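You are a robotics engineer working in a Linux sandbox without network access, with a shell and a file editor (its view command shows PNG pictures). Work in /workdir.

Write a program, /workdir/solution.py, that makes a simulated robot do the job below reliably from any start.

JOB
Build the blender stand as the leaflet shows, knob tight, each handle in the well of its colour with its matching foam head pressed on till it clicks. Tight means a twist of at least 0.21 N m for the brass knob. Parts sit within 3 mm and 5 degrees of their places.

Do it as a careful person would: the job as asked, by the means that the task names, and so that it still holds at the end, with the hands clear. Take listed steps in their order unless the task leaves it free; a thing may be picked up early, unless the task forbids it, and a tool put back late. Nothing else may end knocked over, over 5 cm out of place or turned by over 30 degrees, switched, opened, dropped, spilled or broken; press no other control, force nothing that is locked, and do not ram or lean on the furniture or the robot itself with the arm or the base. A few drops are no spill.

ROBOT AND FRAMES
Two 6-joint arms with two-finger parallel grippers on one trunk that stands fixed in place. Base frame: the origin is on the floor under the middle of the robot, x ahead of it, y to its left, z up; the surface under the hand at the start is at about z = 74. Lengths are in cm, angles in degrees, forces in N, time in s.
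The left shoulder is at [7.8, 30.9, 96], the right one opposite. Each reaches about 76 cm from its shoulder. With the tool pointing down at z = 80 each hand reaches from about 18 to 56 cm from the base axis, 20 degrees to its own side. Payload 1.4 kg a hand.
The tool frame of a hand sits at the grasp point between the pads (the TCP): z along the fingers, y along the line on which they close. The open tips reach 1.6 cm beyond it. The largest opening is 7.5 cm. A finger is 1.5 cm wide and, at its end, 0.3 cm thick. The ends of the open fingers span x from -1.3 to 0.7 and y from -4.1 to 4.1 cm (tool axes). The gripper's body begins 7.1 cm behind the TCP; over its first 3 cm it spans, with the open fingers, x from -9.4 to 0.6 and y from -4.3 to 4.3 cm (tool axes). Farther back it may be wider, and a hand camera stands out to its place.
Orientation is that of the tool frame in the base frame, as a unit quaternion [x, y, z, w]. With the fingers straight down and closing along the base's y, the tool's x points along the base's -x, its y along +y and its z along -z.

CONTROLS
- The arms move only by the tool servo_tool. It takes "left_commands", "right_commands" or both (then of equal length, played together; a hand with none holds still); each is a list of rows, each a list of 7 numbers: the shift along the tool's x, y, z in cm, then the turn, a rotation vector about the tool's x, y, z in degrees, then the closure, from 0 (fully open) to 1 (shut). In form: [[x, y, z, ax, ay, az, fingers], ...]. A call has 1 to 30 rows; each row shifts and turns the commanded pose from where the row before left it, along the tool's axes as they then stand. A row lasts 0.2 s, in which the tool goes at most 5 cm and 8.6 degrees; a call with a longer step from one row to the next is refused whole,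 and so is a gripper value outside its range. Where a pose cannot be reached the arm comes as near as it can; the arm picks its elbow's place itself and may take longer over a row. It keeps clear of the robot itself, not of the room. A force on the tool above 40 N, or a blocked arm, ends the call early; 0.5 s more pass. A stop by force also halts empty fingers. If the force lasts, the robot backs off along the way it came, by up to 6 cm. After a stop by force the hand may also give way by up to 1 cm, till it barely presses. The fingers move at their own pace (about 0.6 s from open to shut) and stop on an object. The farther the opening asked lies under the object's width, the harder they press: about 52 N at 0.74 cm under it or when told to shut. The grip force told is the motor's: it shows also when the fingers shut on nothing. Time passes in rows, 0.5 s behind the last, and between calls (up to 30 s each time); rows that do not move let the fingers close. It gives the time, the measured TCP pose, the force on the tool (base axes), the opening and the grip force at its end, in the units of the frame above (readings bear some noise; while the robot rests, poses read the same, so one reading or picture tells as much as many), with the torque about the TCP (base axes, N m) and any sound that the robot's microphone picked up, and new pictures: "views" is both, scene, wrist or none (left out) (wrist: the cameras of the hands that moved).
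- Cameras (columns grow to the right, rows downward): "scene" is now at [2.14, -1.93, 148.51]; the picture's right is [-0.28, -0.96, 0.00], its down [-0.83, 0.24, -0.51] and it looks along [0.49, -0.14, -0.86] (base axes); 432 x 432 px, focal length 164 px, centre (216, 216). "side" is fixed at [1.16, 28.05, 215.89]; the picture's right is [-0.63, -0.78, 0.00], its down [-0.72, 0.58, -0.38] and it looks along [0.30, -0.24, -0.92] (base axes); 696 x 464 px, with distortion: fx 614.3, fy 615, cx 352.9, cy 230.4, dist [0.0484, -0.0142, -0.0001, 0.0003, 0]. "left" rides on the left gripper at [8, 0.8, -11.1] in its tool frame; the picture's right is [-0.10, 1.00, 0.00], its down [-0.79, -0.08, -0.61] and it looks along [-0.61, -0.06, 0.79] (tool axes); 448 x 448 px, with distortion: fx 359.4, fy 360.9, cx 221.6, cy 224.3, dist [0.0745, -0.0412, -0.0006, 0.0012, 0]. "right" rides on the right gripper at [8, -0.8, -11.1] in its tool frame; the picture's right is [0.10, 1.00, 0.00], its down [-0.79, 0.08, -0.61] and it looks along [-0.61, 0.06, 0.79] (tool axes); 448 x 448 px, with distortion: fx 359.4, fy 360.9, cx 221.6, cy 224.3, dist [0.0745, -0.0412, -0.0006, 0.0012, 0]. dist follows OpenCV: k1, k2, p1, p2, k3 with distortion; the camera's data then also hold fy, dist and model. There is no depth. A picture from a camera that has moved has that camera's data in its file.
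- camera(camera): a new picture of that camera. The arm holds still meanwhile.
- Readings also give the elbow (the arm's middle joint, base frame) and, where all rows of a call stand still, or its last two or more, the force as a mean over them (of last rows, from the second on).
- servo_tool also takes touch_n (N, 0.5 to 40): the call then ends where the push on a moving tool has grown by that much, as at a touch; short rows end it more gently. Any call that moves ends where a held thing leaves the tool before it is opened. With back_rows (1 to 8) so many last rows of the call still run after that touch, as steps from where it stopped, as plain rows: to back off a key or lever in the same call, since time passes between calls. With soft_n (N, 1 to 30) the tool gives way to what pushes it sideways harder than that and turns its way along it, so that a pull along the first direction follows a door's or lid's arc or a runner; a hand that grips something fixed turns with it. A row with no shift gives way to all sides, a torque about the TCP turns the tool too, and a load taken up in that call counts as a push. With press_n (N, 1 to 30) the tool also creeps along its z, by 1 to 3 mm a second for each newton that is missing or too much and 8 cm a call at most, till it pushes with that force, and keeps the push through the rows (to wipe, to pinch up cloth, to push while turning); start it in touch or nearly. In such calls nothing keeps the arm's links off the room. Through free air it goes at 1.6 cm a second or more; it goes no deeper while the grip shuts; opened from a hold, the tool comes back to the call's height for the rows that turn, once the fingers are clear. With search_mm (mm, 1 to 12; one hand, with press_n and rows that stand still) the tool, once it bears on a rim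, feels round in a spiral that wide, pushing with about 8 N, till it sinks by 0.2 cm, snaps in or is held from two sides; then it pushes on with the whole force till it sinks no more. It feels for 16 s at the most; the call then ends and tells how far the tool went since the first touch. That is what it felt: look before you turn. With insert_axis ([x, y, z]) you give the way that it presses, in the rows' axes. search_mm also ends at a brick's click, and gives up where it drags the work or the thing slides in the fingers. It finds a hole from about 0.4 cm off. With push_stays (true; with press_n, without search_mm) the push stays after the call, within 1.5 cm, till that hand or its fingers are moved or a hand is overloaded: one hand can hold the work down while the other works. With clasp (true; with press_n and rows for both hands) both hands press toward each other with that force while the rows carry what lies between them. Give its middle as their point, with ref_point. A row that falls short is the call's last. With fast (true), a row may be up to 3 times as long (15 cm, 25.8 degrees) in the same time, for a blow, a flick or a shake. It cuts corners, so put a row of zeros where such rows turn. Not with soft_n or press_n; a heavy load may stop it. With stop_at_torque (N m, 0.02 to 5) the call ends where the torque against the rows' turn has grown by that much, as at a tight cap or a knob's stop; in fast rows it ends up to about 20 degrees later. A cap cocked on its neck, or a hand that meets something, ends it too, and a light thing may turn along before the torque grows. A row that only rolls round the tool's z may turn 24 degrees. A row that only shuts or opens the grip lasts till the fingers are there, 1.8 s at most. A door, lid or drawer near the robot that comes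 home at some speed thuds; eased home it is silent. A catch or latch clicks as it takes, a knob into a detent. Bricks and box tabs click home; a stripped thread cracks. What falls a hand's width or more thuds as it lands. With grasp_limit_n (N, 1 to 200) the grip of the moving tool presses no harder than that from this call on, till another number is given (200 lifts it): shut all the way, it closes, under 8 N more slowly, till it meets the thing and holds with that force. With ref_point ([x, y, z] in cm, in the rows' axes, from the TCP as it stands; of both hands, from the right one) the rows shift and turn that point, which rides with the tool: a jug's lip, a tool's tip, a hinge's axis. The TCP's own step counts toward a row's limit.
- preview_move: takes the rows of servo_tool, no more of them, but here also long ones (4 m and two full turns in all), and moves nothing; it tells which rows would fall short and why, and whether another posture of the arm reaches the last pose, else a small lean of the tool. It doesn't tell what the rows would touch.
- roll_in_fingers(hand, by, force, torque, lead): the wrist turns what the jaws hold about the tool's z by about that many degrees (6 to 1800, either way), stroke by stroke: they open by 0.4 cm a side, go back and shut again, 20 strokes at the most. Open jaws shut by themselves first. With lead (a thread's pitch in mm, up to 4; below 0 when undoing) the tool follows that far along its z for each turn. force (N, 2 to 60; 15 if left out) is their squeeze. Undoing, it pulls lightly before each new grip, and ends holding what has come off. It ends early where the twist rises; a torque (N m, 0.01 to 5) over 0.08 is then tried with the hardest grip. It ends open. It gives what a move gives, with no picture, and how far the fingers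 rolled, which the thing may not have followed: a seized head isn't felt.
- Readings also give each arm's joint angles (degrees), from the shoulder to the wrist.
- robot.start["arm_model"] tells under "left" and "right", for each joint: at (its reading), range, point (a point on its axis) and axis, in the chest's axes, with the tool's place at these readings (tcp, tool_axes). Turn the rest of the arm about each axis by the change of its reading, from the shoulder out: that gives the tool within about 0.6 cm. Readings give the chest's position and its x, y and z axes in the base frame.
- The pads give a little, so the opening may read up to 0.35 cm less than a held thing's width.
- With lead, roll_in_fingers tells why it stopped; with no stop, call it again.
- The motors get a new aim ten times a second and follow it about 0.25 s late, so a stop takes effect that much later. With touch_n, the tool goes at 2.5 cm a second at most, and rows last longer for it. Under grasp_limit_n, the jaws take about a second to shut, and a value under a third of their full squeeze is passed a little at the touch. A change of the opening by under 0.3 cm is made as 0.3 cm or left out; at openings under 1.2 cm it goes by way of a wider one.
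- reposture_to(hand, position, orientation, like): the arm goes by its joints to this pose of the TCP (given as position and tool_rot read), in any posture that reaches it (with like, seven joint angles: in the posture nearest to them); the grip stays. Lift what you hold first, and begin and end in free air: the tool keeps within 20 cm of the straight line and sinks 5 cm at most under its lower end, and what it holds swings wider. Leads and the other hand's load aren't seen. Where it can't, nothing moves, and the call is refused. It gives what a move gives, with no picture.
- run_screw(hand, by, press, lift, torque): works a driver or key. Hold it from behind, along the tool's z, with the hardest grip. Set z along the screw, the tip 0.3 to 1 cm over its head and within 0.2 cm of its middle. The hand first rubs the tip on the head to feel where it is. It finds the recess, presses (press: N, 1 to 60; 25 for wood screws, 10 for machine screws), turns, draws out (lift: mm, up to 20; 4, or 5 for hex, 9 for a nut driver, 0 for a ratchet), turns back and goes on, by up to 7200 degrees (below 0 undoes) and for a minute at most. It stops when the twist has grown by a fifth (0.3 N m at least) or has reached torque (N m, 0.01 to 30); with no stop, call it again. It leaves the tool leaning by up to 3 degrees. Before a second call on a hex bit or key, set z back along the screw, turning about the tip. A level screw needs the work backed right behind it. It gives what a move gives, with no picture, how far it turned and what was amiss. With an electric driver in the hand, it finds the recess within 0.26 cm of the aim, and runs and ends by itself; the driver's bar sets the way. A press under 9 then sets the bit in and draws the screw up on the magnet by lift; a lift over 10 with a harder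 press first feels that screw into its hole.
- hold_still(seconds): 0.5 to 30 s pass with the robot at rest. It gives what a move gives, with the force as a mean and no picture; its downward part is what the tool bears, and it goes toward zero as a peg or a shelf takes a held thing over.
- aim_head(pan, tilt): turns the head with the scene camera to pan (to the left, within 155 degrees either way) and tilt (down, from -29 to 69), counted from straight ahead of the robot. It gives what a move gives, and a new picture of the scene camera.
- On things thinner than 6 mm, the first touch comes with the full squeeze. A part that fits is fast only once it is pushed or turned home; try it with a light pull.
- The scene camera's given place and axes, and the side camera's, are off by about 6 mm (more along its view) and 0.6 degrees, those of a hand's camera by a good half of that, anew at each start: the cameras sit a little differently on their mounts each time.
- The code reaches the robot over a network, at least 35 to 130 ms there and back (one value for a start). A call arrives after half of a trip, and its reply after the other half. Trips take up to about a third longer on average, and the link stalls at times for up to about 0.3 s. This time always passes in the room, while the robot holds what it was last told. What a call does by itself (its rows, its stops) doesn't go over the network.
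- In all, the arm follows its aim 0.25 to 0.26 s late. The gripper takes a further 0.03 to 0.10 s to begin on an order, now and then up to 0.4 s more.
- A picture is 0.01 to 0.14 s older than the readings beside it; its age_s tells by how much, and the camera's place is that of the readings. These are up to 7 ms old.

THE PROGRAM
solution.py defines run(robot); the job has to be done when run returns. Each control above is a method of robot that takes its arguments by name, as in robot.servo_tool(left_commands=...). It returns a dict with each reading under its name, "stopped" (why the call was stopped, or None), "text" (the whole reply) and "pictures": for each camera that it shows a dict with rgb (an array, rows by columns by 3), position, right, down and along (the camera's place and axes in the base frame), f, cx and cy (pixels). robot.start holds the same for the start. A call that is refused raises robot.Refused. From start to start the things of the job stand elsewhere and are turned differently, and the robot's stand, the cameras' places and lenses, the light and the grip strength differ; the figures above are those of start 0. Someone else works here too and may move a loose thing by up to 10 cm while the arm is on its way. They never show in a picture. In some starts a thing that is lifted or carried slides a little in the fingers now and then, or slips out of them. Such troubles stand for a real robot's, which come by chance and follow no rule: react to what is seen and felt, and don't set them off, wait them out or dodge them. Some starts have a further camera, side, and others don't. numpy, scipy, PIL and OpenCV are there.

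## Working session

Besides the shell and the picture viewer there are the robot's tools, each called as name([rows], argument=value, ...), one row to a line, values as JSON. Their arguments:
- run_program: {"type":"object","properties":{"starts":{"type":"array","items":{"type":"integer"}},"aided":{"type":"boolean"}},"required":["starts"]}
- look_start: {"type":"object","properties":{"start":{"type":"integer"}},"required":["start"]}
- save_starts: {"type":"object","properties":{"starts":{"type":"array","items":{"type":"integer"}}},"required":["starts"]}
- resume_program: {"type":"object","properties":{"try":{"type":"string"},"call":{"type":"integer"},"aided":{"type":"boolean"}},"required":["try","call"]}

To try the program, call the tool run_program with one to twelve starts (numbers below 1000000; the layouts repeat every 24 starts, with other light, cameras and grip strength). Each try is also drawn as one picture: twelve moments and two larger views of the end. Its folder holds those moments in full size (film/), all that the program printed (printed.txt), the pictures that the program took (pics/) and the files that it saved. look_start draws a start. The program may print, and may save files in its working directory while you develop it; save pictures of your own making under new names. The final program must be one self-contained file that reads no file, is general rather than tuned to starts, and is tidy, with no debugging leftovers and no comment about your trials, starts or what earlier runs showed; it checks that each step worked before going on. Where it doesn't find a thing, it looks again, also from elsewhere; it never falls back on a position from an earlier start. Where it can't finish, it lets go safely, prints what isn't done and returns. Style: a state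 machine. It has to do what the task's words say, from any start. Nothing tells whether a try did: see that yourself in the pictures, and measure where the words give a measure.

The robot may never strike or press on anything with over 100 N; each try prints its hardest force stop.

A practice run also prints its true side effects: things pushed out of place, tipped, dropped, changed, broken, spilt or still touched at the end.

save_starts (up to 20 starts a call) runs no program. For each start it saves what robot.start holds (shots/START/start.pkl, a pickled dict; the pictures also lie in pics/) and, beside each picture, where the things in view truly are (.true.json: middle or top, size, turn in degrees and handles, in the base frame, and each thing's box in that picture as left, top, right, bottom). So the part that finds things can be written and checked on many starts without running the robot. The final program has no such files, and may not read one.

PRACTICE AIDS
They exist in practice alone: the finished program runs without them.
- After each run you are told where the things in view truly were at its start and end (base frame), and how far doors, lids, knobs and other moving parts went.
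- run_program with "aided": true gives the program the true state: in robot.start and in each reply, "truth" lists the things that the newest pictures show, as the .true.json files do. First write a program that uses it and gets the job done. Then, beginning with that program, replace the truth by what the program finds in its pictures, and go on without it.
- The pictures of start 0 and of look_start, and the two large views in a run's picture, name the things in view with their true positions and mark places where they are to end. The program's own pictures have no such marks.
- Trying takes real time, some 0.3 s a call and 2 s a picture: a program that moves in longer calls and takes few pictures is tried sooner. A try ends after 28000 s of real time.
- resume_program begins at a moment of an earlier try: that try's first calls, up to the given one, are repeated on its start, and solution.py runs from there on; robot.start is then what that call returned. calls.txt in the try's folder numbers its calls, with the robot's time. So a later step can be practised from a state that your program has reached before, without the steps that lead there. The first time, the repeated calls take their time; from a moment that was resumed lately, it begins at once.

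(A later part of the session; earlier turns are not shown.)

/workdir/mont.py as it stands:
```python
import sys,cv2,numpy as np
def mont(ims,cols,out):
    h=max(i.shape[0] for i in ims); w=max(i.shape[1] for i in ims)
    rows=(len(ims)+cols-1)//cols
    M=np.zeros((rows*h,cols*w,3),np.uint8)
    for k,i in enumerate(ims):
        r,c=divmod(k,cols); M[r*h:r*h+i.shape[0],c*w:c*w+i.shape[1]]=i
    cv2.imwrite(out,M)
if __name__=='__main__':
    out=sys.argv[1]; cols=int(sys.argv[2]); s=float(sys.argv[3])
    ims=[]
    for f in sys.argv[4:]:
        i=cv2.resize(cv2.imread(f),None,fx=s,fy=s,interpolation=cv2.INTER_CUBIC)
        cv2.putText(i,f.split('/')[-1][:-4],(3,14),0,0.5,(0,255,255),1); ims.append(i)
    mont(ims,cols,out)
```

```bash
cd /workdir && cat src/g_measure.py; cat dev/rp.py; cat dev/pic.py; cat lg.sh
```

```text
# ---------------------------------------------------------------------------------------------- measuring

UNANCHORED = 4.0  # pixels that a picture may be off if only the arm's joints tell where it was taken


def sights_of(bench, views, part):
    return [(view, view.hands + bench.hiders((part.name,))) for view in views]


def darkness(view, place, radii, height, order):
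    """The pattern of dark spots that repeats so often round an axis: its phase is order times their angle."""
    points = np.array([ring(radius, height, 96) for radius in radii])
    pixels = view.project(apply(place, points))
    shown = sample(view.free, pixels) > 0.99
    values = sample(view.mask("bright"), pixels)
    values = (values[shown].mean() - values) * shown if shown.any() else 0 * values
    return (values * np.exp(1j * order * np.arctan2(points[..., 1], points[..., 0]))).mean()


def keyed(part, place, views):
    """An upright part's pose spun so that its x axis is square to its bore."""
    def pattern(radii, height, order):
        return sum(darkness(view, on_bore(view, part, place)[0], radii, height, order) * view.pose[2, 2] ** 4 for view in views)

    spin = math.degrees(np.angle(-pattern((0.56, 0.6, 0.64), part.height, 4))) / 4
    if part.name == "disc":
        spin += wrap(math.degrees(np.angle(pattern((6.0, 6.2, 6.4), 0.6, 8))) / 8 - spin, 45)
    return place @ pose(rotation=about(Z, spin))


def measure(bench, views, part, rough):
    """Fits a loose part to close pictures from its rough pose."""
    sights, shape, place = sights_of(bench, views, part), part.outline, rough
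    for spans in ((8, 5, 3), (3, 2)):
        pivot = nudged(place, np.r_[part.height / 2 * Z, 0, 0, 0])
        place = (found := fit(sights, shape, place, pivot, [0.4, 0.4, 0.4, 12, 12, 0.01], spans, 1.0)).pose
    if part.reversible and place[2, 2] < 0:
        place = place @ pose(part.height * Z, about(X, 180))
    floor = bench.floor(place[:3, 3])
    if slope_of(place) < (2 if part.name == "disc" else 9) and abs(place[2, 3] - floor) < 0.35:
        upright = pose(np.r_[apply(place, part.height / 2 * Z)[:2], floor])
        standing = fit(sights, shape, upright, upright, [0.3, 0.3, 0.03, 0.05, 0.05, 0.01], (3, 2), 1.0)
        if standing.count > 0.9 * found.count:
            place, found = standing.pose, standing
    if part.square and slope_of(place) < 25:
        place = keyed(part, place, views)
        place = fit(sights, part.shape, place, place, [0.05, 0.05, 0.03, 0.1, 0.1, 4], (2.5, 2), 1.0).pose
    return found._replace(pose=place)


def stand_in(bench, views, extra):
    """The sights of the stand in some pictures, and its shape: the plate and what sits on the post."""
    stand, others = PLATE + POST, list(extra)
    for part in bench.parts.values():
        if part.seated and part.square:
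            stand += part.shape.placed(inverse(bench.plate) @ part.pose)
        elif part.pose is not None:
            others.append((part.shape, part.pose))
    return [(view, view.hands + others) for view in views], stand


def follow_stand(bench, views, extra):
    """Notes it if some pictures show that the stand has slid or turned."""
    def seen_near(plate):
        sights, stand = stand_in(bench, views, extra)
        return refit(sights, stand, plate, plate, [0.5, 0.5, 0.01, 0.01, 0.01, 3], 2.5)

    for _ in range(3):
        found = seen_near(bench.plate)
        if found.share < 0.55:
            spots = [spot_plate(view, bench.plate[:2, 3] - 12, bench.plate[:2, 3] + 12) for view in views]
            others = [seen_near(plate) for plate, score in spots if score > 2]
            log("  stand sought", found.share, found.count, [score for _, score in spots], [[f.share, f.count, step_to(bench.plate, f.pose)] for f in others])  # dev
            found = max([found] + [other for other in others if other.share > 0.55], key=lambda option: option.count)
        step = step_to(bench.plate, found.pose) * [1, 1, 0, 0, 0, 1]
        if found.share < 0.45 or found.spread[5, 5] > 0.4 ** 2 or np.hypot(*step[:2]) < 0.3 and abs(step[5]) < 1:
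            return
        log("  stand moved", step, found.share, found.count)  # dev
        bench.move_stand(nudged(bench.plate, step))


def anchor(sight, shape, place, target):
    """Mends a camera's pose so that a shape is seen where it is; gives the pixels that it may still be off."""
    found = refit([sight], shape, place, pose(target), [0.2, 0.2, 0.2, 0.4, 0.4, 0.5])
    if found.share < 0.35 or found.count < 15:
        return UNANCHORED
    sight[0].pose = place @ inverse(found.pose) @ sight[0].pose
    return 0.1


def measure_held(bench, arm, views, sigma, slack=0.05):
    """Notes how a part lies in a hand; sigma is along the tool's axes, at the pads."""
    part, held = arm.load
    sights, pads = sights_of(bench, views, part), arm.tool @ pose(PAD)
    found = refit(sights, part.known_shape, arm.tool @ held, pads, sigma, slack)
    if found.share < 0.68:
        x, z, tilt = (a.ravel() for a in np.meshgrid(np.arange(-1.6, 1.7, 0.4), np.arange(-1.6, 1.7, 0.4), np.arange(-40, 41, 8)))
        slid = pads @ pose(np.c_[x, 0 * x, z], about(Y, tilt)) @ pose(-PAD) @ held
        scores = likeness(views, part, slid[:, :3, 3], slid[:, :3, 2]) - 0.03 * np.hypot(np.hypot(x, z), tilt / 20)
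        for start in slid[np.argsort(-scores)[:2]]:
            other = fit(sights, part.known_shape, start, pads, [0.3, 0.15, 0.3, 2, 8, 2], (10, 6, 3, 2), slack)
            log("  slid?", step_to(arm.tool @ held, other.pose), other.share, other.count, "was", found.share, found.count)  # dev
            if other.share > 0.6 and other.count > 1.15 * found.count:
                found = other
    if found.share < 0.4:
        show("held", views, part.shape, found.pose)  # dev
        raise Trouble(f"the {part.name} isn't in the hand as it should be")
    arm.load = Load(part, inverse(arm.tool) @ found.pose)
    return found


def confirm(bench, views, slack, part):
    """Whether anchored pictures show a part in its seat."""
    loose = 0.15 if part.kind in ("handle", "head") else 0.03
    found = refit(sights_of(bench, views, part), part.shape, part.pose, pose(apply(part.pose, part.grip * Z)),
                  [loose, loose, 0.3, 10 * loose, 10 * loose, 2], slack)
    miss = apply(found.pose, part.height / 2 * Z) - apply(bench.seat(part), part.height / 2 * Z)
    log("check", part.name, miss, "slope", slope_of(found.pose), "yaw", wrap(heading(found.pose[:3, 0]) - heading(bench.plate[:3, 0]), 90), "share", found.share, found.count, "sz", found.spread[2, 2] ** 0.5, slack)  # dev
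    show("check", views, part.shape, found.pose)  # dev
    if found.share < 0.45 or found.spread[2, 2] > 0.08 ** 2:
        return False
    if abs(miss[2]) > 0.28 or np.hypot(*miss[:2]) > 0.4 or slope_of(found.pose) > 5:
        return False
    part.pose = found.pose if part.kind in ("disc", "handle", "head") else part.pose
    return True
from replay import *
import lib
a=sys.argv; replay('/workdir/runs/'+a[1],int(a[2]),int(a[3]),a[4].split(',') if len(a)>4 else None,quiet=True)
import sys,glob,pickle,os,cv2; sys.path.insert(0,'/workdir')
from mont import mont
# pic.py RUN call[:cam] ... -> v/show.png (whole pictures)
run='/workdir/runs/'+sys.argv[1]; L=pickle.load(open(run+'/log.pkl','rb'))
num=dict(zip([i for i,l in enumerate(L) if l[2]['pictures']],sorted({int(os.path.basename(f).split('_')[0]) for f in glob.glob(run+'/pics/*.png')})))
ims=[]
for a in sys.argv[2:]:
    i=int(a.split(':')[0]); i=max(k for k in num if k<=i)
    for c in L[i][2]['pictures']:
        if ':' in a and c[0]!=a.split(':')[1][0]: continue
        im=cv2.resize(cv2.imread('%s/pics/%03d_%s.png'%(run,num[i],c)),(448,448)); im=(255*(im/255.)**0.7).astype('uint8'); cv2.putText(im,'%d %s'%(i,c),(3,16),0,.6,(0,0,255),2); ims.append(im)
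mont(ims,min(3,len(ims)),'/workdir/v/show.png')
#!/bin/bash
# lg.sh RUN first last [all]
awk -v a=$2 -v b=$3 '$1>=a && $1<=b' runs/$1/log.txt | grep -v "TEXT None \[stops so far[^]]*\]$" | if [ -z "$4" ]; then grep -v "^ *[0-9]* *to \|-- \|^ *[0-9]* found"; else cat; fi | cut -c1-${W:-190}
```

```bash
cd /workdir && W=220 ./lg.sh 022_start80 972 1004 all; cd dev && python3 pic.py 022_start80 974 985 | tail -2
```

```text
 972    to 1.43 [-0.03 0.07 0.16 0.11 -0.20 -0.13] F [-0.02 -0.36 3.18] T [-0.08 0.09 0.02] rise 1.62
 973    to 1.15 [0.01 -0.06 0.04 0.07 -0.09 -0.22] F [-4.96 -2.40 1.89] T [-0.12 0.13 0.00] rise 1.19
 974   handle [0.08 0.08 -0.14 0.59 0.41] 0.93 39
 974   sight: change [0.03 -0.23 -0.08 0.98 1.21 0.08] share 0.90 37 at [0.03 -0.24 1.10 1.06 1.12 -0.14] [0.10 0.10]
 974 -- press_on teal head
 975    to 0.95 [0.01 -0.15 -0.13 -0.09 -0.08 0.08] F [11.13 5.70 -1.18] T [0.05 0.16 0.05] rise 0.82
 976    to 0.64 [0.09 -0.01 0.15 -0.19 -0.30 0.15] F [-10.11 -6.04 0.18] T [0.07 0.03 0.01] rise 0.79
 977    to 0.47 [0.14 -0.07 0.12 -0.23 -0.77 -0.00] F [3.02 1.45 2.44] T [0.06 0.09 0.00] rise 0.60
 978    to 0.29 [0.14 -0.10 0.28 -0.25 -0.63 -0.07] F [-3.36 -1.97 2.17] T [0.00 0.05 0.01] rise 0.58
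 979    to 0.12 [0.24 -0.07 0.33 -0.20 -0.87 -0.13] F [-3.88 -2.41 4.17] T [-0.03 0.14 0.02] rise 0.49
 980    to -0.05 [0.31 -0.15 0.44 -0.27 -0.84 -0.28] F [-11.03 -6.25 3.86] T [0.08 0.01 -0.01] rise 0.43
 981    to -0.23 [0.32 -0.11 0.48 -0.49 -0.86 -0.47] F [-12.63 -6.23 6.53] T [-0.01 0.09 -0.01] rise 0.35
 982    press 4 [0.26 -0.14 0.00 -0.40 -1.14 -0.43] F [3.63 2.01 8.60] gap 2.58 rise 0.15
 983    press 8 [0.19 -0.11 -0.22 -0.46 -0.38 -0.35] F [-8.86 -4.67 10.39] gap 2.58 rise -0.04
 984    press 12 [0.13 0.02 -0.38 -0.32 -0.27 -0.33] F [-3.93 -2.29 13.97] gap 2.58 rise -0.11
 985   stand sought 0.47 64 [1.00 3.46] [[0.15 20 [3.55 -10.59 0.01 -0.00 -0.00 3.24]]]
 985   handle [0.09 0.08 -0.09 -0.36 1.68] 0.64 7
 985   slid? [1.25 -0.33 -0.12 -10.70 -38.27 -4.57] 0.00 0 was 0.00 0
 985   slid? [0.83 -0.16 -0.63 -6.42 -22.96 -2.74] 0.00 0 was 0.00 0
 986 PRINT Trouble: the teal head isn't in the hand as it should be.
 986 -- recover teal head
 987 -- carry teal head
 987 put False [47.54 5.32 74.93] slope 5.00 angles [38.97 46.50 106.07 -23.54 -4.48 4.79] tilt 51.12
 989 -- set_down teal head
 990    to 3.32 [-0.08 0.02 -0.14 0.12 0.44 0.04] F [-1.34 -0.75 3.31] T [-0.07 0.05 -0.08] rise 3.22
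 991    to 2.79 [0.00 0.04 -0.08 0.08 0.38 0.10] F [-2.61 -2.22 3.11] T [-0.08 0.09 -0.09] rise 2.73
 992    to 2.26 [0.04 0.09 0.02 0.03 0.12 0.18] F [-0.26 0.22 3.38] T [-0.08 0.07 -0.04] rise 2.30
 993    to 1.73 [0.01 0.02 0.08 0.08 0.15 0.10] F [-2.15 -1.05 3.38] T [-0.11 0.07 -0.04] rise 1.84
 994    to 1.20 [-0.02 -0.05 0.03 0.12 0.13 0.09] F [-0.92 0.03 3.42] T [-0.06 0.10 -0.08] rise 1.27
 995    to 1.00 [-0.03 -0.03 -0.02 0.13 0.14 0.10] F [-0.84 -0.31 3.37] T [-0.04 0.06 -0.08] rise 1.01
 996    to 0.72 [-0.02 0.02 0.08 0.15 0.11 0.14] F [-1.10 -0.81 3.29] T [-0.08 0.10 -0.06] rise 0.83
 997    to 0.45 [0.05 0.03 0.02 -0.01 -0.34 0.17] F [-0.58 -0.44 3.23] T [-0.07 0.06 -0.03] rise 0.50
 998    to 0.18 [0.00 0.01 -0.05 0.04 -0.23 0.14] F [-2.46 -1.93 3.21] T [-0.07 0.10 -0.06] rise 0.16
 999    to -0.09 [0.05 -0.01 0.19 0.02 -0.29 0.14] F [-6.94 -5.24 5.95] T [-0.06 0.10 -0.08] rise 0.19
1000    to -0.36 [0.12 0.06 0.38 -0.06 -0.47 0.25] F [-9.77 -7.52 11.80] T [-0.16 0.03 -0.15] rise 0.23
1002 -- choose teal head
1002 -- locate blue head
```

View /workdir/v/show.png

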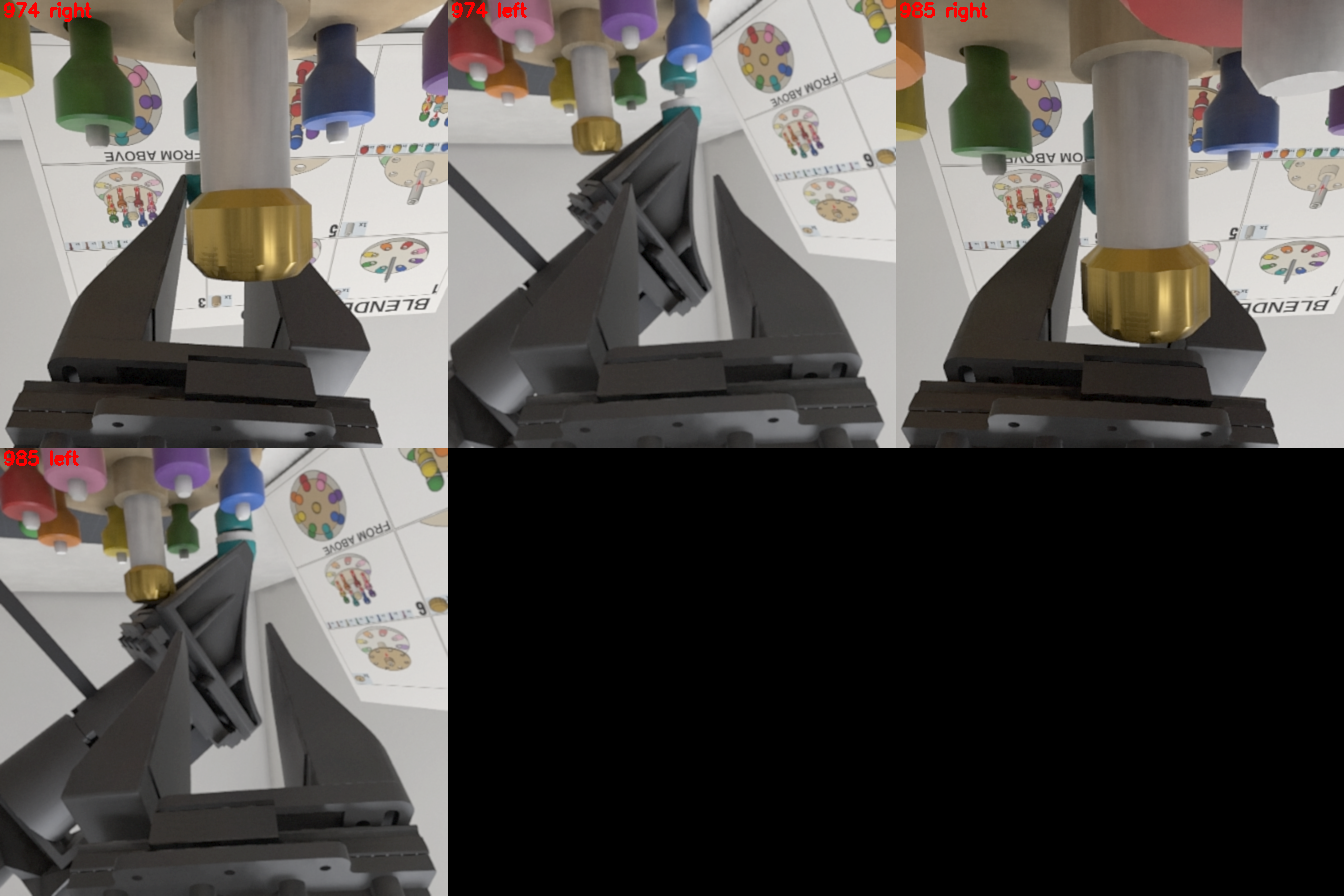

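```bash
cd /workdir && W=200 ./lg.sh 022_start80 1030 1660 | grep -v "press \|   handle \[\|sight: \|observer\|hover\|grasp:\| held \[" | head -120; grep -n "sound\|snap\|pop\|thud" runs/022_start80/log.txt | cut -c1-160 | tail -20
```

```text
1040 put True [65.26 2.25 83.94] slope 0.00 angles [-23.98 65.33 40.78 30.02 6.38 9.54] tilt 44.23
1046   stand moved [-0.16 -0.44 0.00 0.00 0.00 -0.75] 0.91 117
1062    TEXT None [heard: snap]
1066   stand moved [0.11 0.29 0.00 0.00 0.00 0.35] 0.84 125
1066 check blue head [0.28 -0.24 -0.06] slope 1.39 yaw 20.36 share 0.88 96 sz 0.01 [0.10 0.10]
1071 inspect green head [55.31 -27.27 74.81] slope 0.00 yaw -0.00 share 0.85 123 like 0.91 [0.00 0.00 0.00] [1.76 1.76 1.76]
1071 pick right cost 1.88 angles [2.74 39.90 115.08 -19.96 -1.60 -1.60] tilt 45.00
1082 put True [65.09 -6.69 83.94] slope 0.00 angles [20.03 58.33 53.95 24.23 -6.83 -5.82] tilt 43.91
1102    TEXT None [heard: snap]
1106 check green head [-0.05 0.04 -0.03] slope 2.10 yaw 25.05 share 0.86 101 sz 0.01 [0.10 0.10]
1111 inspect purple head [49.48 -33.39 74.81] slope 0.00 yaw 0.00 share 0.87 128 like 0.90 [0.00 0.00 0.00] [1.76 1.77 1.76]
1111 pick right cost 3.50 angles [-4.30 32.32 130.84 -28.17 0.50 0.49] tilt 45.00
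1122 put True [60.89 3.97 83.94] slope 0.00 angles [34.57 63.67 43.78 30.24 14.16 15.74] tilt 44.19
1130   stand moved [-0.28 0.19 -0.00 -0.00 -0.00 0.37] 0.85 206
1140   slid? [-0.29 0.05 -2.23 1.73 15.91 0.14] 0.00 0 was 0.18 14
1140   slid? [-1.31 0.15 1.10 0.17 13.53 0.26] 0.55 36 was 0.18 14
1141 PRINT Trouble: the purple head isn't in the hand as it should be.
1143 put True [60.58 4.17 83.94] slope 0.00 angles [35.58 55.04 65.46 9.06 16.46 15.35] tilt 52.36
1164    TEXT None [heard: snap]
1168 check purple head [0.15 0.08 -0.06] slope 1.43 yaw 19.56 share 0.82 101 sz 0.01 [0.10 0.10]
1173 inspect yellow head [56.95 -17.46 74.80] slope 0.00 yaw -0.00 share 0.75 109 like 0.89 [0.00 0.00 0.00 0.00 61.89 136.35 173.34] [1.64 1.64 1.64 1.64 1.38 1.13 1.05]
1173 pick right cost 0.60 angles [13.65 47.39 93.03 4.59 -0.77 -1.10] tilt 35.00
1184 put True [60.44 -8.23 83.94] slope 0.00 angles [21.88 53.06 58.94 33.96 0.82 2.09] tilt 34.05
1190   stand moved [0.29 -0.26 -0.00 0.00 0.00 -0.40] 0.80 133
1205    TEXT None [heard: snap]
1209 check yellow head [-0.05 0.05 0.00] slope 1.06 yaw 4.76 share 0.78 106 sz 0.02 [0.10 0.10]
1214 inspect pink head [43.35 -32.80 75.19] slope 5.64 yaw 0.11 share 0.80 120 like 0.83 [5.64 6.02 5.76 6.01 80.90 138.29 169.37] [1.63 1.62 1.63 1.63 1.27 1.16 1.09]
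1214 pick right cost 0.52 angles [-3.70 23.89 146.14 -34.68 -0.11 -4.87] tilt 44.65
1225 put True [56.50 2.16 83.94] slope 0.00 angles [32.35 50.61 66.19 23.23 -0.79 -1.32] tilt 39.97
1230   stand moved [-0.29 0.20 -0.00 -0.00 0.00 0.21] 0.85 220
1246    TEXT None [heard: snap]
1250 check pink head [0.03 0.06 -0.07] slope 0.68 yaw 34.78 share 0.77 110 sz 0.01 [0.10 0.10]
1255 inspect orange head [45.63 -26.78 74.81] slope 0.00 yaw 0.00 share 0.76 109 like 0.91 [6.33 0.00 5.95 7.45 144.79 143.88 165.30] [1.65 1.66 1.66 1.66 1.12 1.11 1.11]
1255 pick right cost 0.42 angles [4.59 29.16 124.81 -3.97 -0.20 -0.35] tilt 30.00
1266 put True [56.07 -6.41 83.94] slope 0.00 angles [25.51 50.91 60.47 40.95 2.37 6.14] tilt 27.77
1284   PECK 1
1299    TEXT None [heard: snap]
1303 check orange head [-0.12 -0.01 0.01] slope 2.23 yaw 14.42 share 0.73 102 sz 0.01 [0.10 0.10]
1308 inspect red head [43.08 1.20 74.85] slope 5.03 yaw 0.11 share 0.81 116 like 0.88 [0.00 0.00 5.03 38.24 143.96 145.22 170.11] [1.60 1.61 1.69 1.56 1.12 1.15 1.10]
1308 pick left cost 0.99 angles [-41.67 37.66 114.64 -10.12 -14.13 -16.71] tilt 40.01
1320 put True [54.31 -2.00 83.94] slope 0.00 angles [-35.18 50.38 64.50 30.53 -8.33 -11.98] tilt 35.45
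1338    TEXT None [heard: snap]
1342   stand moved [0.12 -0.34 -0.00 -0.00 0.00 -0.03] 0.84 174
1342 check red head [-0.02 0.07 -0.07] slope 1.88 yaw 0.02 share 0.81 102 sz 0.01 [0.10 0.10]
1347 inspect teal head [47.21 5.62 74.80] slope 0.00 yaw -0.00 share 0.81 116 like 0.88 [0.00 0.00 0.00 37.24 40.04 168.63 169.26] [1.69 1.69 1.70 1.59 1.54 1.09 1.09]
1350 check teal handle [0.29 0.02 0.26] slope 1.43 yaw -39.89 share 0.49 17 sz 0.08 [0.10]
1350 pick right cost 37.39 angles [41.04 46.87 105.17 -22.04 0.80 0.67] tilt 50.00
1361 put False [42.43 -23.06 76.22] slope 80.00 angles [26.85 62.59 69.52 69.73 22.47 -43.67] tilt 30.93
1380 inspect teal head [43.49 -20.11 76.95] slope 178.42 yaw -85.14 share 0.61 123 like 0.83 [94.24 90.90 33.31 37.18 91.43 178.42 178.35] [0.22 0.98 1.27 1.35 0.97 1.44 1.44]
1382 check teal handle [0.30 0.00 0.25] slope 1.53 yaw -39.89 share 0.46 17 sz 0.08 [0.10]
1382 pick right cost 37.73 angles [14.43 29.51 150.16 -53.24 -0.74 0.28] tilt 53.58
1393 put False [42.50 -21.32 76.24] slope 90.00 angles [31.97 53.43 91.49 49.75 32.56 -64.06] tilt 35.38
1412 inspect teal head [42.69 -21.59 76.19] slope 88.49 yaw 9.79 share 0.72 101 like 0.94 [88.53 88.49 28.68 2.78 88.51 132.70 172.34] [1.64 1.66 1.13 1.04 1.66 0.85 0.75]
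1414 check teal handle [0.28 0.05 0.28] slope 1.70 yaw -39.94 share 0.56 20 sz 0.08 [0.10]
1417   stand moved [0.33 0.22 -0.00 0.00 0.00 0.47] 0.88 49
1417 check teal handle [0.37 -0.01 0.57] slope 1.00 yaw -39.72 share 0.45 18 sz 0.08 [0.10]
1422 inspect teal handle [60.18 -3.17 81.49] slope 88.20 yaw 1.35 share 0.50 20 like 0.00 [29.84 9.86 11.80 43.69 88.20] [0.39 0.43 0.47 0.46 0.50]
1426 inspect teal handle [66.68 -0.60 80.67] slope 13.91 yaw 0.22 share 0.49 50 like 0.00 [10.81 13.91 0.00 45.49 91.57] [0.44 0.49 0.44 0.38 0.35]
1430 inspect teal handle [67.33 -2.21 80.84] slope 4.61 yaw -0.12 share 0.50 61 like 0.00 [4.61 25.82 5.98 39.32 92.63] [0.50 0.34 0.35 0.46 0.20]
1436 seek 0.71 [66.16 10.77 76.92] 96.49
1441 inspect teal handle [67.17 11.83 75.51] slope 83.16 yaw 32.36 share 0.91 117 like 0.88 [83.20 83.16 0.30] [1.79 1.80 0.58]
1441 pick left cost 3.09 angles [-6.28 64.63 60.12 21.11 16.56 -67.19] tilt 37.50
1449   rake -0.30 miss [-0.03 -0.00 -0.04] F [-3.04 0.90 2.77]
1450   rake 0.00 miss [0.03 0.04 0.01] F [-2.97 0.45 2.95]
1451   rake 0.30 miss [-0.07 0.05 0.04] F [-0.30 0.58 2.88]
1452   rake 0.60 miss [-0.07 0.09 -0.14] F [-2.46 0.40 1.93]
1453   rake 0.90 miss [-0.04 0.05 -0.04] F [-4.77 1.05 2.60]
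1454   rake 1.20 miss [-0.02 0.02 0.05] F [-6.47 1.34 2.59]
1455   raked [-4.34 0.94 0.13] F [3.80 -1.80 -2.60]
1462 inspect teal handle [60.95 17.65 75.80] slope 89.41 yaw 29.59 share 0.29 38 like 0.69 [83.58 85.68 0.00 60.06 89.41] [0.22 0.64 0.56 0.74 0.98]
1468 seek 0.86 [64.44 10.37 75.63] 83.24
1472 inspect teal handle [64.45 10.21 75.44] slope 83.73 yaw 18.06 share 0.92 121 like 0.87 [83.73 83.72 0.00] [1.79 1.78 0.40]
1472 pick left cost 2.83 angles [-7.76 62.78 62.65 22.79 15.51 -66.64] tilt 35.00
1480   rake -0.30 miss [-0.03 0.00 -0.22] F [-9.27 1.49 1.89]
1481   rake 0.00 miss [0.04 0.06 0.05] F [-0.24 -0.14 2.85]
1482   rake 0.30 miss [0.02 0.13 -0.05] F [-2.64 0.36 2.65]
1483   rake 0.60 miss [0.02 0.09 -0.03] F [-7.38 0.98 2.45]
1484   rake 0.90 miss [0.07 0.08 0.05] F [-3.66 0.33 2.56]
1485   rake 1.20 miss [0.05 0.15 0.12] F [-0.03 -0.14 2.94]
1486   raked [-4.32 1.29 -0.05] F [9.10 -1.50 -3.20]
1493 inspect teal handle [64.05 17.63 75.50] slope 66.96 yaw -24.30 share 0.24 36 like 0.48 [73.54 55.63 0.00 66.96 102.71] [0.15 0.44 0.24 0.72 0.66]
1499 seek 0.85 [64.32 10.52 75.62] 81.72
1503 inspect teal handle [64.50 10.23 75.43] slope 83.10 yaw 18.16 share 0.88 123 like 0.93 [83.10 83.29 1.29] [1.81 1.80 0.32]
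1503 pick left cost 2.83 angles [-7.75 62.78 62.46 22.97 15.51 -66.65] tilt 35.00
1511   rake -0.30 miss [-0.06 0.06 -0.01] F [-10.50 1.99 2.05]
1512   rake 0.00 miss [0.01 0.05 0.09] F [-0.69 0.22 2.88]
1513   rake 0.30 miss [-0.05 0.01 -0.10] F [-3.76 0.59 1.82]
1514   rake 0.60 miss [0.05 0.01 0.11] F [-0.60 0.57 2.92]
1515   rake 0.90 miss [0.04 0.03 0.20] F [-0.25 0.10 2.99]
1516   rake 1.20 miss [0.00 0.03 0.20] F [-0.26 0.33 2.88]
1517   raked [-4.33 1.32 -0.08] F [8.70 -1.50 -3.30]
1524 inspect teal handle [55.72 16.47 73.98] slope 74.68 yaw -32.15 share 0.36 40 like 0.38 [77.25 57.14 2.08 69.21 74.68] [0.16 0.43 0.22 0.65 0.75]
1530 seek 0.86 [64.36 10.34 75.63] 83.95
1534 inspect teal handle [64.44 10.38 75.43] slope 83.87 yaw 17.58 share 0.90 118 like 0.89 [83.87 83.83 3.66] [1.79 1.78 0.62]
1534 pick left cost 2.83 angles [-7.57 62.79 62.72 22.72 15.51 -66.64] tilt 35.00
1543   rake -0.30 miss [-0.02 0.06 -0.17] F [-10.82 1.52 1.93]
1544   rake 0.00 miss [0.06 0.03 -0.11] F [-2.87 0.40 2.35]
1545   rake 0.30 miss [0.08 0.03 -0.15] F [-7.98 1.27 2.20]
1546   rake 0.60 miss [0.06 -0.00 -0.10] F [0.29 0.04 2.09]
1547   rake 0.90 miss [0.03 -0.00 -0.08] F [-8.55 1.31 2.08]
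1548   rake 1.20 miss [0.05 -0.01 -0.09] F [-5.12 1.04 2.57]
1549   raked [-4.10 1.15 -0.10] F [8.70 -1.10 -3.60]
1556 inspect teal handle [57.97 15.37 76.70] slope 99.04 yaw 34.62 share 0.33 44 like 0.61 [92.66 81.30 0.00 47.95 99.04] [0.58 0.81 0.49 0.75 0.93]
1562 seek 0.85 [62.43 9.32 75.38] 81.24
1566 inspect teal handle [62.47 9.09 75.45] slope 83.80 yaw 35.00 share 0.98 122 like 0.89 [83.76 83.80 0.00] [1.86 1.86 0.63]
1566 pick left cost 10.67 angles [-14.65 52.28 80.96 16.92 -3.21 -95.57] tilt 30.00
1574   rake -0.30 miss [0.03 0.05 -0.09] F [-0.83 0.02 3.05]
1575   rake 0.00 miss [0.08 -0.00 -0.03] F [-0.84 0.13 2.95]
1576   rake 0.30 miss [0.03 -0.05 -0.09] F [-0.58 -0.05 3.14]
1577   rake 0.60 miss [0.04 0.01 -0.05] F [-0.27 0.02 2.74]
1578   rake 0.90 miss [0.01 -0.07 -0.06] F [-0.26 -0.32 2.96]
1579   rake 1.20 miss [-0.06 0.01 -0.11] F [-0.06 0.16 2.79]
1580   raked [-3.14 1.10 0.73] F [7.80 -2.70 -1.40]
1587 inspect teal handle [62.81 9.39 75.39] slope 84.36 yaw 42.27 share 0.94 95 like 0.85 [67.49 75.99 9.38 74.05 84.36] [0.32 0.90 0.68 1.00 1.79]
1587 pick left cost 14.12 angles [-18.25 48.24 103.36 -17.35 -14.53 -103.73] tilt 47.50
1596   rake -0.30 miss [-0.03 0.01 0.07] F [-5.49 2.70 3.43]
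1597   rake 0.00 miss [0.01 -0.06 0.09] F [-5.54 2.32 3.53]
1598   rake 0.30 miss [-0.01 -0.12 0.03] F [-3.82 1.56 3.40]
1599   rake 0.60 miss [0.05 -0.07 0.07] F [-5.53 2.54 3.28]
1600   rake 0.90 miss [0.10 -0.01 0.14] F [-3.00 1.03 3.35]
765:1062    TEXT None [heard: snap]
807:1102    TEXT None [heard: snap]
878:1164    TEXT None [heard: snap]
921:1205    TEXT None [heard: snap]
964:1246    TEXT None [heard: snap]
1019:1299    TEXT None [heard: snap]
1058:1338    TEXT None [heard: snap]
```

```bash
cd /workdir && W=200 ./lg.sh 022_start80 1600 1660 | head -40; cd dev && python3 pic.py 022_start80 1006 1016 1029 1046 | tail -2; ls ../runs/022_start80/film | head -20
```

```text
1600   rake 0.90 miss [0.10 -0.01 0.14] F [-3.00 1.03 3.35]
1601   rake 1.20 miss [0.13 -0.03 0.26] F [-0.01 0.29 3.42]
1602   raked [-3.61 1.34 0.89] F [4.60 -1.50 -1.60]
1609 inspect teal handle [60.39 11.85 77.47] slope 96.15 yaw 68.28 share 0.41 32 like 0.55 [68.32 96.15 7.78 88.10 85.67] [0.24 0.96 0.45 0.78 0.79]
1615 seek 0.83 [63.50 9.96 75.50] 82.93
1619 inspect teal handle [63.54 9.86 75.44] slope 83.71 yaw 45.47 share 0.97 117 like 0.87 [83.71 83.70 4.59] [1.84 1.84 0.67]
1619 pick left cost 6.70 angles [-14.53 53.00 79.53 17.62 -3.22 -95.59] tilt 30.00
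1622 hover [-0.03 0.14 -0.15] share 0.91 87
1627   rake -0.30 miss [0.06 -0.00 0.04] F [-1.79 0.92 2.75]
1628   rake 0.00 miss [0.02 -0.02 -0.07] F [-6.65 2.16 2.48]
1629   rake 0.30 miss [0.10 -0.06 0.03] F [-0.59 0.51 2.56]
1630   rake 0.60 miss [0.08 -0.13 0.01] F [-0.25 0.22 3.05]
1631   rake 0.90 miss [0.05 -0.06 0.04] F [-0.28 0.07 3.09]
1632   rake 1.20 miss [0.07 -0.04 -0.12] F [-5.10 1.45 2.99]
1633   raked [-3.32 1.04 0.70] F [7.50 -2.20 -0.90]
1640 inspect teal handle [63.12 9.77 75.47] slope 83.66 yaw 44.80 share 0.96 98 like 0.84 [88.84 86.06 5.15 54.87 83.66] [0.47 0.98 0.57 0.82 1.80]
1640 pick left cost 10.55 angles [-14.68 52.24 80.94 16.98 -3.21 -95.57] tilt 30.00
1643 hover [0.03 0.25 -0.12] share 0.92 80
1648   rake -0.30 miss [-0.08 0.03 -0.13] F [-6.67 1.90 2.45]
1649   rake 0.00 miss [-0.03 -0.03 -0.15] F [0.45 0.14 1.66]
1650   rake 0.30 miss [0.06 -0.07 0.11] F [0.02 0.36 2.82]
1651   rake 0.60 miss [0.04 0.03 0.13] F [0.08 0.07 3.12]
1652   rake 0.90 miss [-0.04 0.03 -0.00] F [-2.05 0.62 2.61]
1653   rake 1.20 miss [-0.05 -0.08 -0.06] F [-2.94 1.24 2.93]
1654   raked [-3.25 1.09 0.80] F [7.10 -2.70 -1.00]
1657 PRINT Not done: teal handle, teal head.
1657 cpu 330.32 sim 3035.00
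00_0s.png
01_67s.png
02_142s.png
03_273s.png
04_523s.png
05_801s.png
06_987s.png
07_1359s.png
08_1859s.png
09_2407s.png
10_2668s.png
11_3035s.png
```

View /workdir/v/show.png

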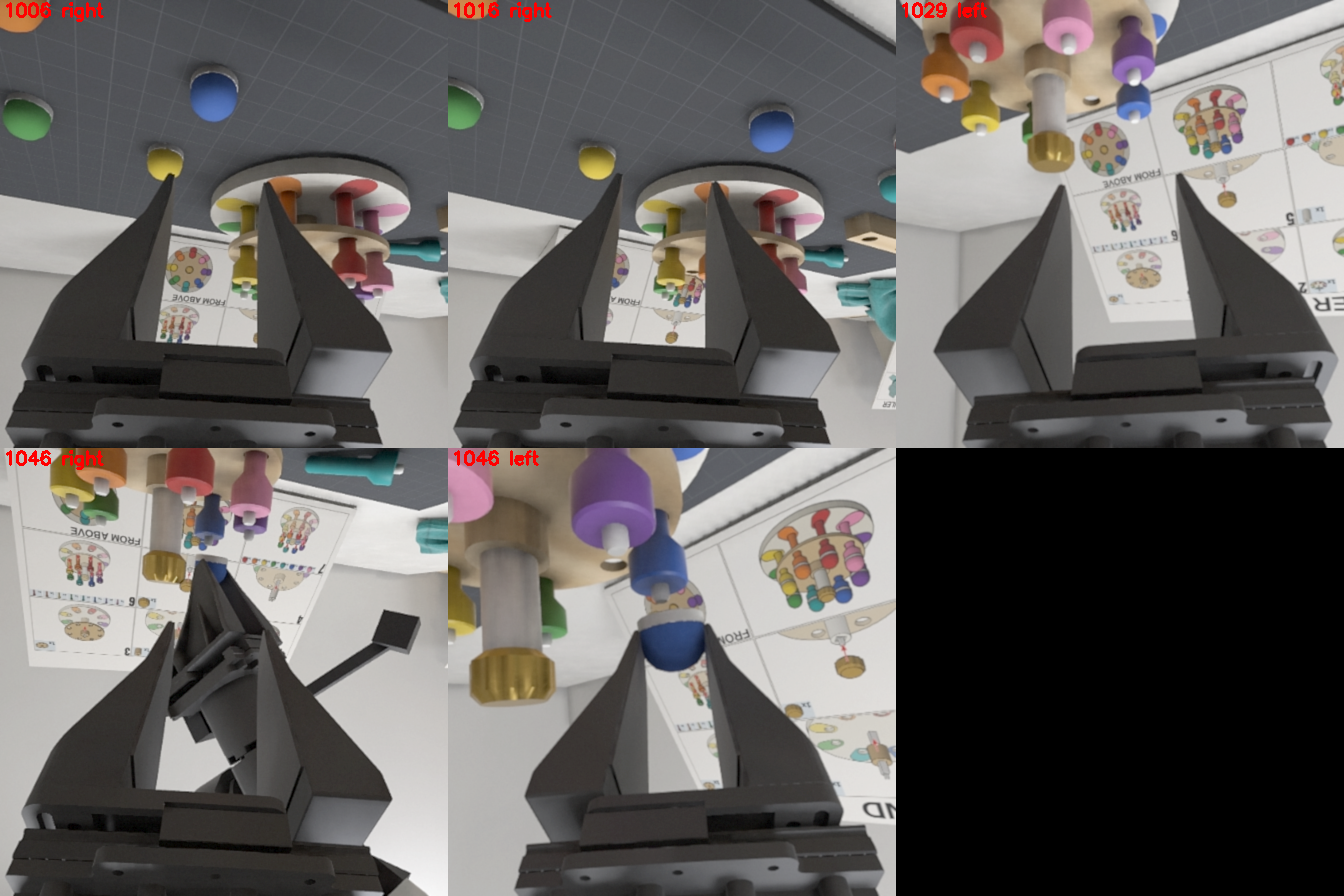

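```bash
cd /workdir && W=220 ./lg.sh 022_start85 1185 1290; W=200 ./lg.sh 022_start85 525 625
```

```text
1185   PECK 1
1188   handle [0.12 -0.06 -0.11 0.48 1.35] 0.94 62
1188   sight: change [0.02 -0.06 0.16 -0.00 -0.48 0.28] share 0.86 76 at [-0.13 0.03 1.49 -0.19 -0.24 0.37] [0.10 0.10]
1192    press 4 [0.10 -0.10 0.74 -0.24 -0.23 0.05] F [-2.94 1.92 5.82] gap 2.62 rise 0.82
1193    press 8 [0.04 -0.12 0.69 -0.21 -0.24 -0.04] F [2.49 -2.19 10.58] gap 2.62 rise 0.88
1194   PECK 2
1197   handle [0.13 -0.06 -0.08 1.89 2.31] 0.92 61
1197   sight: change [0.04 0.05 -0.01 0.29 0.04 0.47] share 0.91 79 at [-0.02 0.27 1.43 0.46 0.14 0.46] [0.10 0.10]
1203    press 4 [0.10 -0.24 0.31 -0.23 -0.08 -0.00] F [-7.81 7.22 3.40] gap 2.62 rise 0.34
1204    press 8 [0.08 -0.19 0.09 -0.03 0.04 0.06] F [-6.78 5.67 6.01] gap 2.62 rise 0.18
1205    TEXT None [heard: snap]
1205    press 12 [0.12 -0.14 -0.08 0.11 0.08 -0.01] F [-5.44 4.89 8.16] gap 2.62 rise 0.06
1209 check purple head [0.56 -0.36 0.02] slope 0.68 yaw 20.02 share 0.82 115 sz 0.02 [0.10 0.10]
1212   stand moved [0.08 -0.39 0.00 0.00 0.00 0.24] 0.78 49
1212 check purple head [0.55 -0.31 0.04] slope 1.72 yaw 20.05 share 0.87 52 sz 0.07 [0.10]
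1215   stand moved [0.13 0.71 -0.00 -0.00 0.00 0.44] 0.74 161
1215 check purple head [0.53 -0.24 0.07] slope 1.16 yaw 20.19 share 0.95 58 sz 0.07 [0.10]
1215 PRINT Trouble: the purple head isn't in its place.
1220 inspect purple head [46.18 -5.93 84.13] slope 6.92 yaw 0.23 share 0.65 123 like 0.89 [6.92 45.13 16.46 42.36 54.16 112.07 139.82] [1.54 0.84 0.69 0.74 0.65 0.48 0.84]
1222   stand moved [-0.18 -0.61 0.00 0.00 0.00 -0.67] 0.66 61
1222 check purple handle [0.32 -0.11 0.01] slope 3.48 yaw 0.31 share 1.00 16 sz 0.10 [0.10]
1225   stand moved [0.23 0.66 -0.00 -0.00 0.00 0.69] 0.74 181
1225 check purple handle [0.29 -0.19 -0.06] slope 3.21 yaw 0.35 share 1.00 29 sz 0.10 [0.10]
1230 inspect purple handle [47.21 -5.05 76.43] slope 11.97 yaw -1.16 share 0.84 32 like 0.17 [11.97 16.76 13.18 46.48 86.01] [1.01 0.59 0.27 0.62 0.38]
1234 inspect purple handle [48.32 -3.90 80.82] slope 42.58 yaw -10.34 share 0.52 53 like 0.14 [24.86 16.54 0.00 42.58 74.92] [0.60 0.63 0.28 0.66 0.39]
1238 inspect purple handle [45.44 -3.55 80.45] slope 27.74 yaw 0.91 share 0.38 39 like 0.40 [8.12 27.74 7.09 40.12 82.51] [0.33 0.77 0.43 0.49 0.38]
1274 seek 0.33 [50.56 -0.74 78.30] 107.64
1278 inspect purple handle [51.40 -2.42 74.41] slope 63.11 yaw -21.02 share 0.51 25 like 0.35 [98.16 80.14 4.46 20.59 63.11] [0.40 0.61 0.48 0.84 0.86]
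1278 PRINT Trouble: the purple handle is nowhere to be seen.
1282 inspect purple handle [47.07 -4.53 76.51] slope 14.77 yaw -2.16 share 0.68 26 like 0.20 [3.39 14.77 6.20 54.63 84.90] [0.24 0.88 0.29 0.52 0.49]
1286 inspect purple handle [45.43 -3.56 80.55] slope 27.70 yaw 0.47 share 0.39 42 like 0.39 [13.73 27.70 0.00 39.95 76.91] [0.56 0.77 0.35 0.42 0.40]
 527   sight: change [0.01 -0.05 -0.04 0.08 -0.01 2.25] share 0.80 75 at [-0.06 -0.09 1.37 -0.06 0.33 1.70] [0.10 0.10]
 538 check green handle [-0.12 -0.21 0.46] slope 5.12 yaw 4.48 share 0.83 94 sz 0.01 [0.10 0.10]
 541 check green handle [0.05 -0.20 0.48] slope 1.61 yaw 5.06 share 0.90 38 sz 0.07 [0.10]
 544   stand moved [0.34 -0.07 -0.00 -0.00 0.00 0.41] 0.98 105
 544 check green handle [-0.14 -0.19 0.51] slope 2.57 yaw 4.70 share 0.75 15 sz 0.07 [0.10]
 544 PRINT Trouble: the green handle isn't in its place.
 549 inspect green handle [49.95 -16.52 76.67] slope 2.87 yaw 0.03 share 0.80 71 like 0.48 [2.87 2.42 9.29 43.80 64.71] [1.28 1.26 0.56 0.71 0.79]
 549 pick right cost 0.58 angles [13.92 32.03 96.33 25.54 -11.82 -17.71] tilt 28.48
 552 hover [-0.12 0.08 -0.11] share 0.75 49
 558 grasp: miss [-0.07 0.10 -0.01 0.13 0.10 0.02] gap 2.47 of 2.50 force [-6.00 -1.37 1.00] moved [-0.06 0.10 0.04 -0.12 0.04 -0.06] sag [-0.10 0.00 -0.05 -0.16 -0.06 -0.05]
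 558 observer -110.68 [-10.40 25.12 12.68]
 560   stand moved [-0.27 -0.16 -0.00 -0.00 0.00 -0.44] 0.92 289
 560   sight: change [-0.29 0.06 -0.00 -0.59 2.01 0.05] share 0.74 52 at [-0.33 -0.04 0.43 0.75 5.18 0.55] [0.10 0.10]
 561   sight: change [-0.14 0.00 0.02 -0.05 1.12 0.36] share 0.87 60 at [-0.47 -0.05 0.46 0.70 6.34 0.92] [0.10 0.10]
 567   PECK 1
 570   sight: change [0.01 -0.06 -0.06 -0.07 0.26 4.40] share 0.82 68 at [-0.01 -0.09 1.40 -0.07 0.14 4.28] [0.10 0.10]
 580 check green handle [-0.42 -0.45 -0.11] slope 2.60 yaw -0.39 share 0.79 73 sz 0.02 [0.10 0.10]
 583 check green handle [-0.20 -0.33 -0.32] slope 0.73 yaw -0.43 share 0.88 35 sz 0.07 [0.10]
 586   stand moved [0.34 0.17 -0.00 -0.00 0.00 0.85] 0.95 105
 586 check green handle [-0.53 -0.39 -0.07] slope 1.40 yaw -0.32 share 0.71 10 sz 0.09 [0.10]
 586 PRINT Trouble: the green handle isn't in its place.
 591 inspect green handle [49.31 -16.42 76.16] slope 4.12 yaw 0.64 share 0.84 71 like 0.53 [7.12 4.12 2.90 48.58 113.19] [0.82 1.37 0.69 0.76 0.86]
 591 pick right cost 0.63 angles [12.74 29.78 102.17 20.14 -14.81 -18.09] tilt 31.32
 594 hover [0.15 -0.19 -0.11] share 0.82 51
 600 grasp: miss [0.07 0.01 0.00 -0.19 0.02 0.28] gap 2.43 of 2.50 force [1.51 0.46 4.15] moved [0.07 -0.09 0.05 -0.05 -0.05 0.02] sag [-0.20 0.12 -0.11 -0.22 -0.39 -0.20]
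 602 held [-0.01 -0.04 -0.08 -0.81 1.05 -0.35] share 0.77 72 gap 2.43
 602 put True [50.41 -15.95 76.15] slope 0.00 angles [13.31 32.53 97.29 24.41 -18.58 -33.79] tilt 31.39
 603 observer -70.79 [-27.23 7.30 10.26]
 607   stand moved [-0.26 -0.21 0.00 -0.00 0.00 -0.12] 0.88 271
 607   sight: change [0.41 0.33 0.07 1.92 -3.39 -1.56] share 0.82 116 at [0.98 0.57 5.95 2.02 -3.54 -1.29] [0.10 0.10]
 612   sight: change [-0.05 -0.12 0.04 0.63 0.60 2.07] share 0.76 109 at [-0.02 -0.16 5.08 0.65 0.62 2.24] [0.10 0.10]
```

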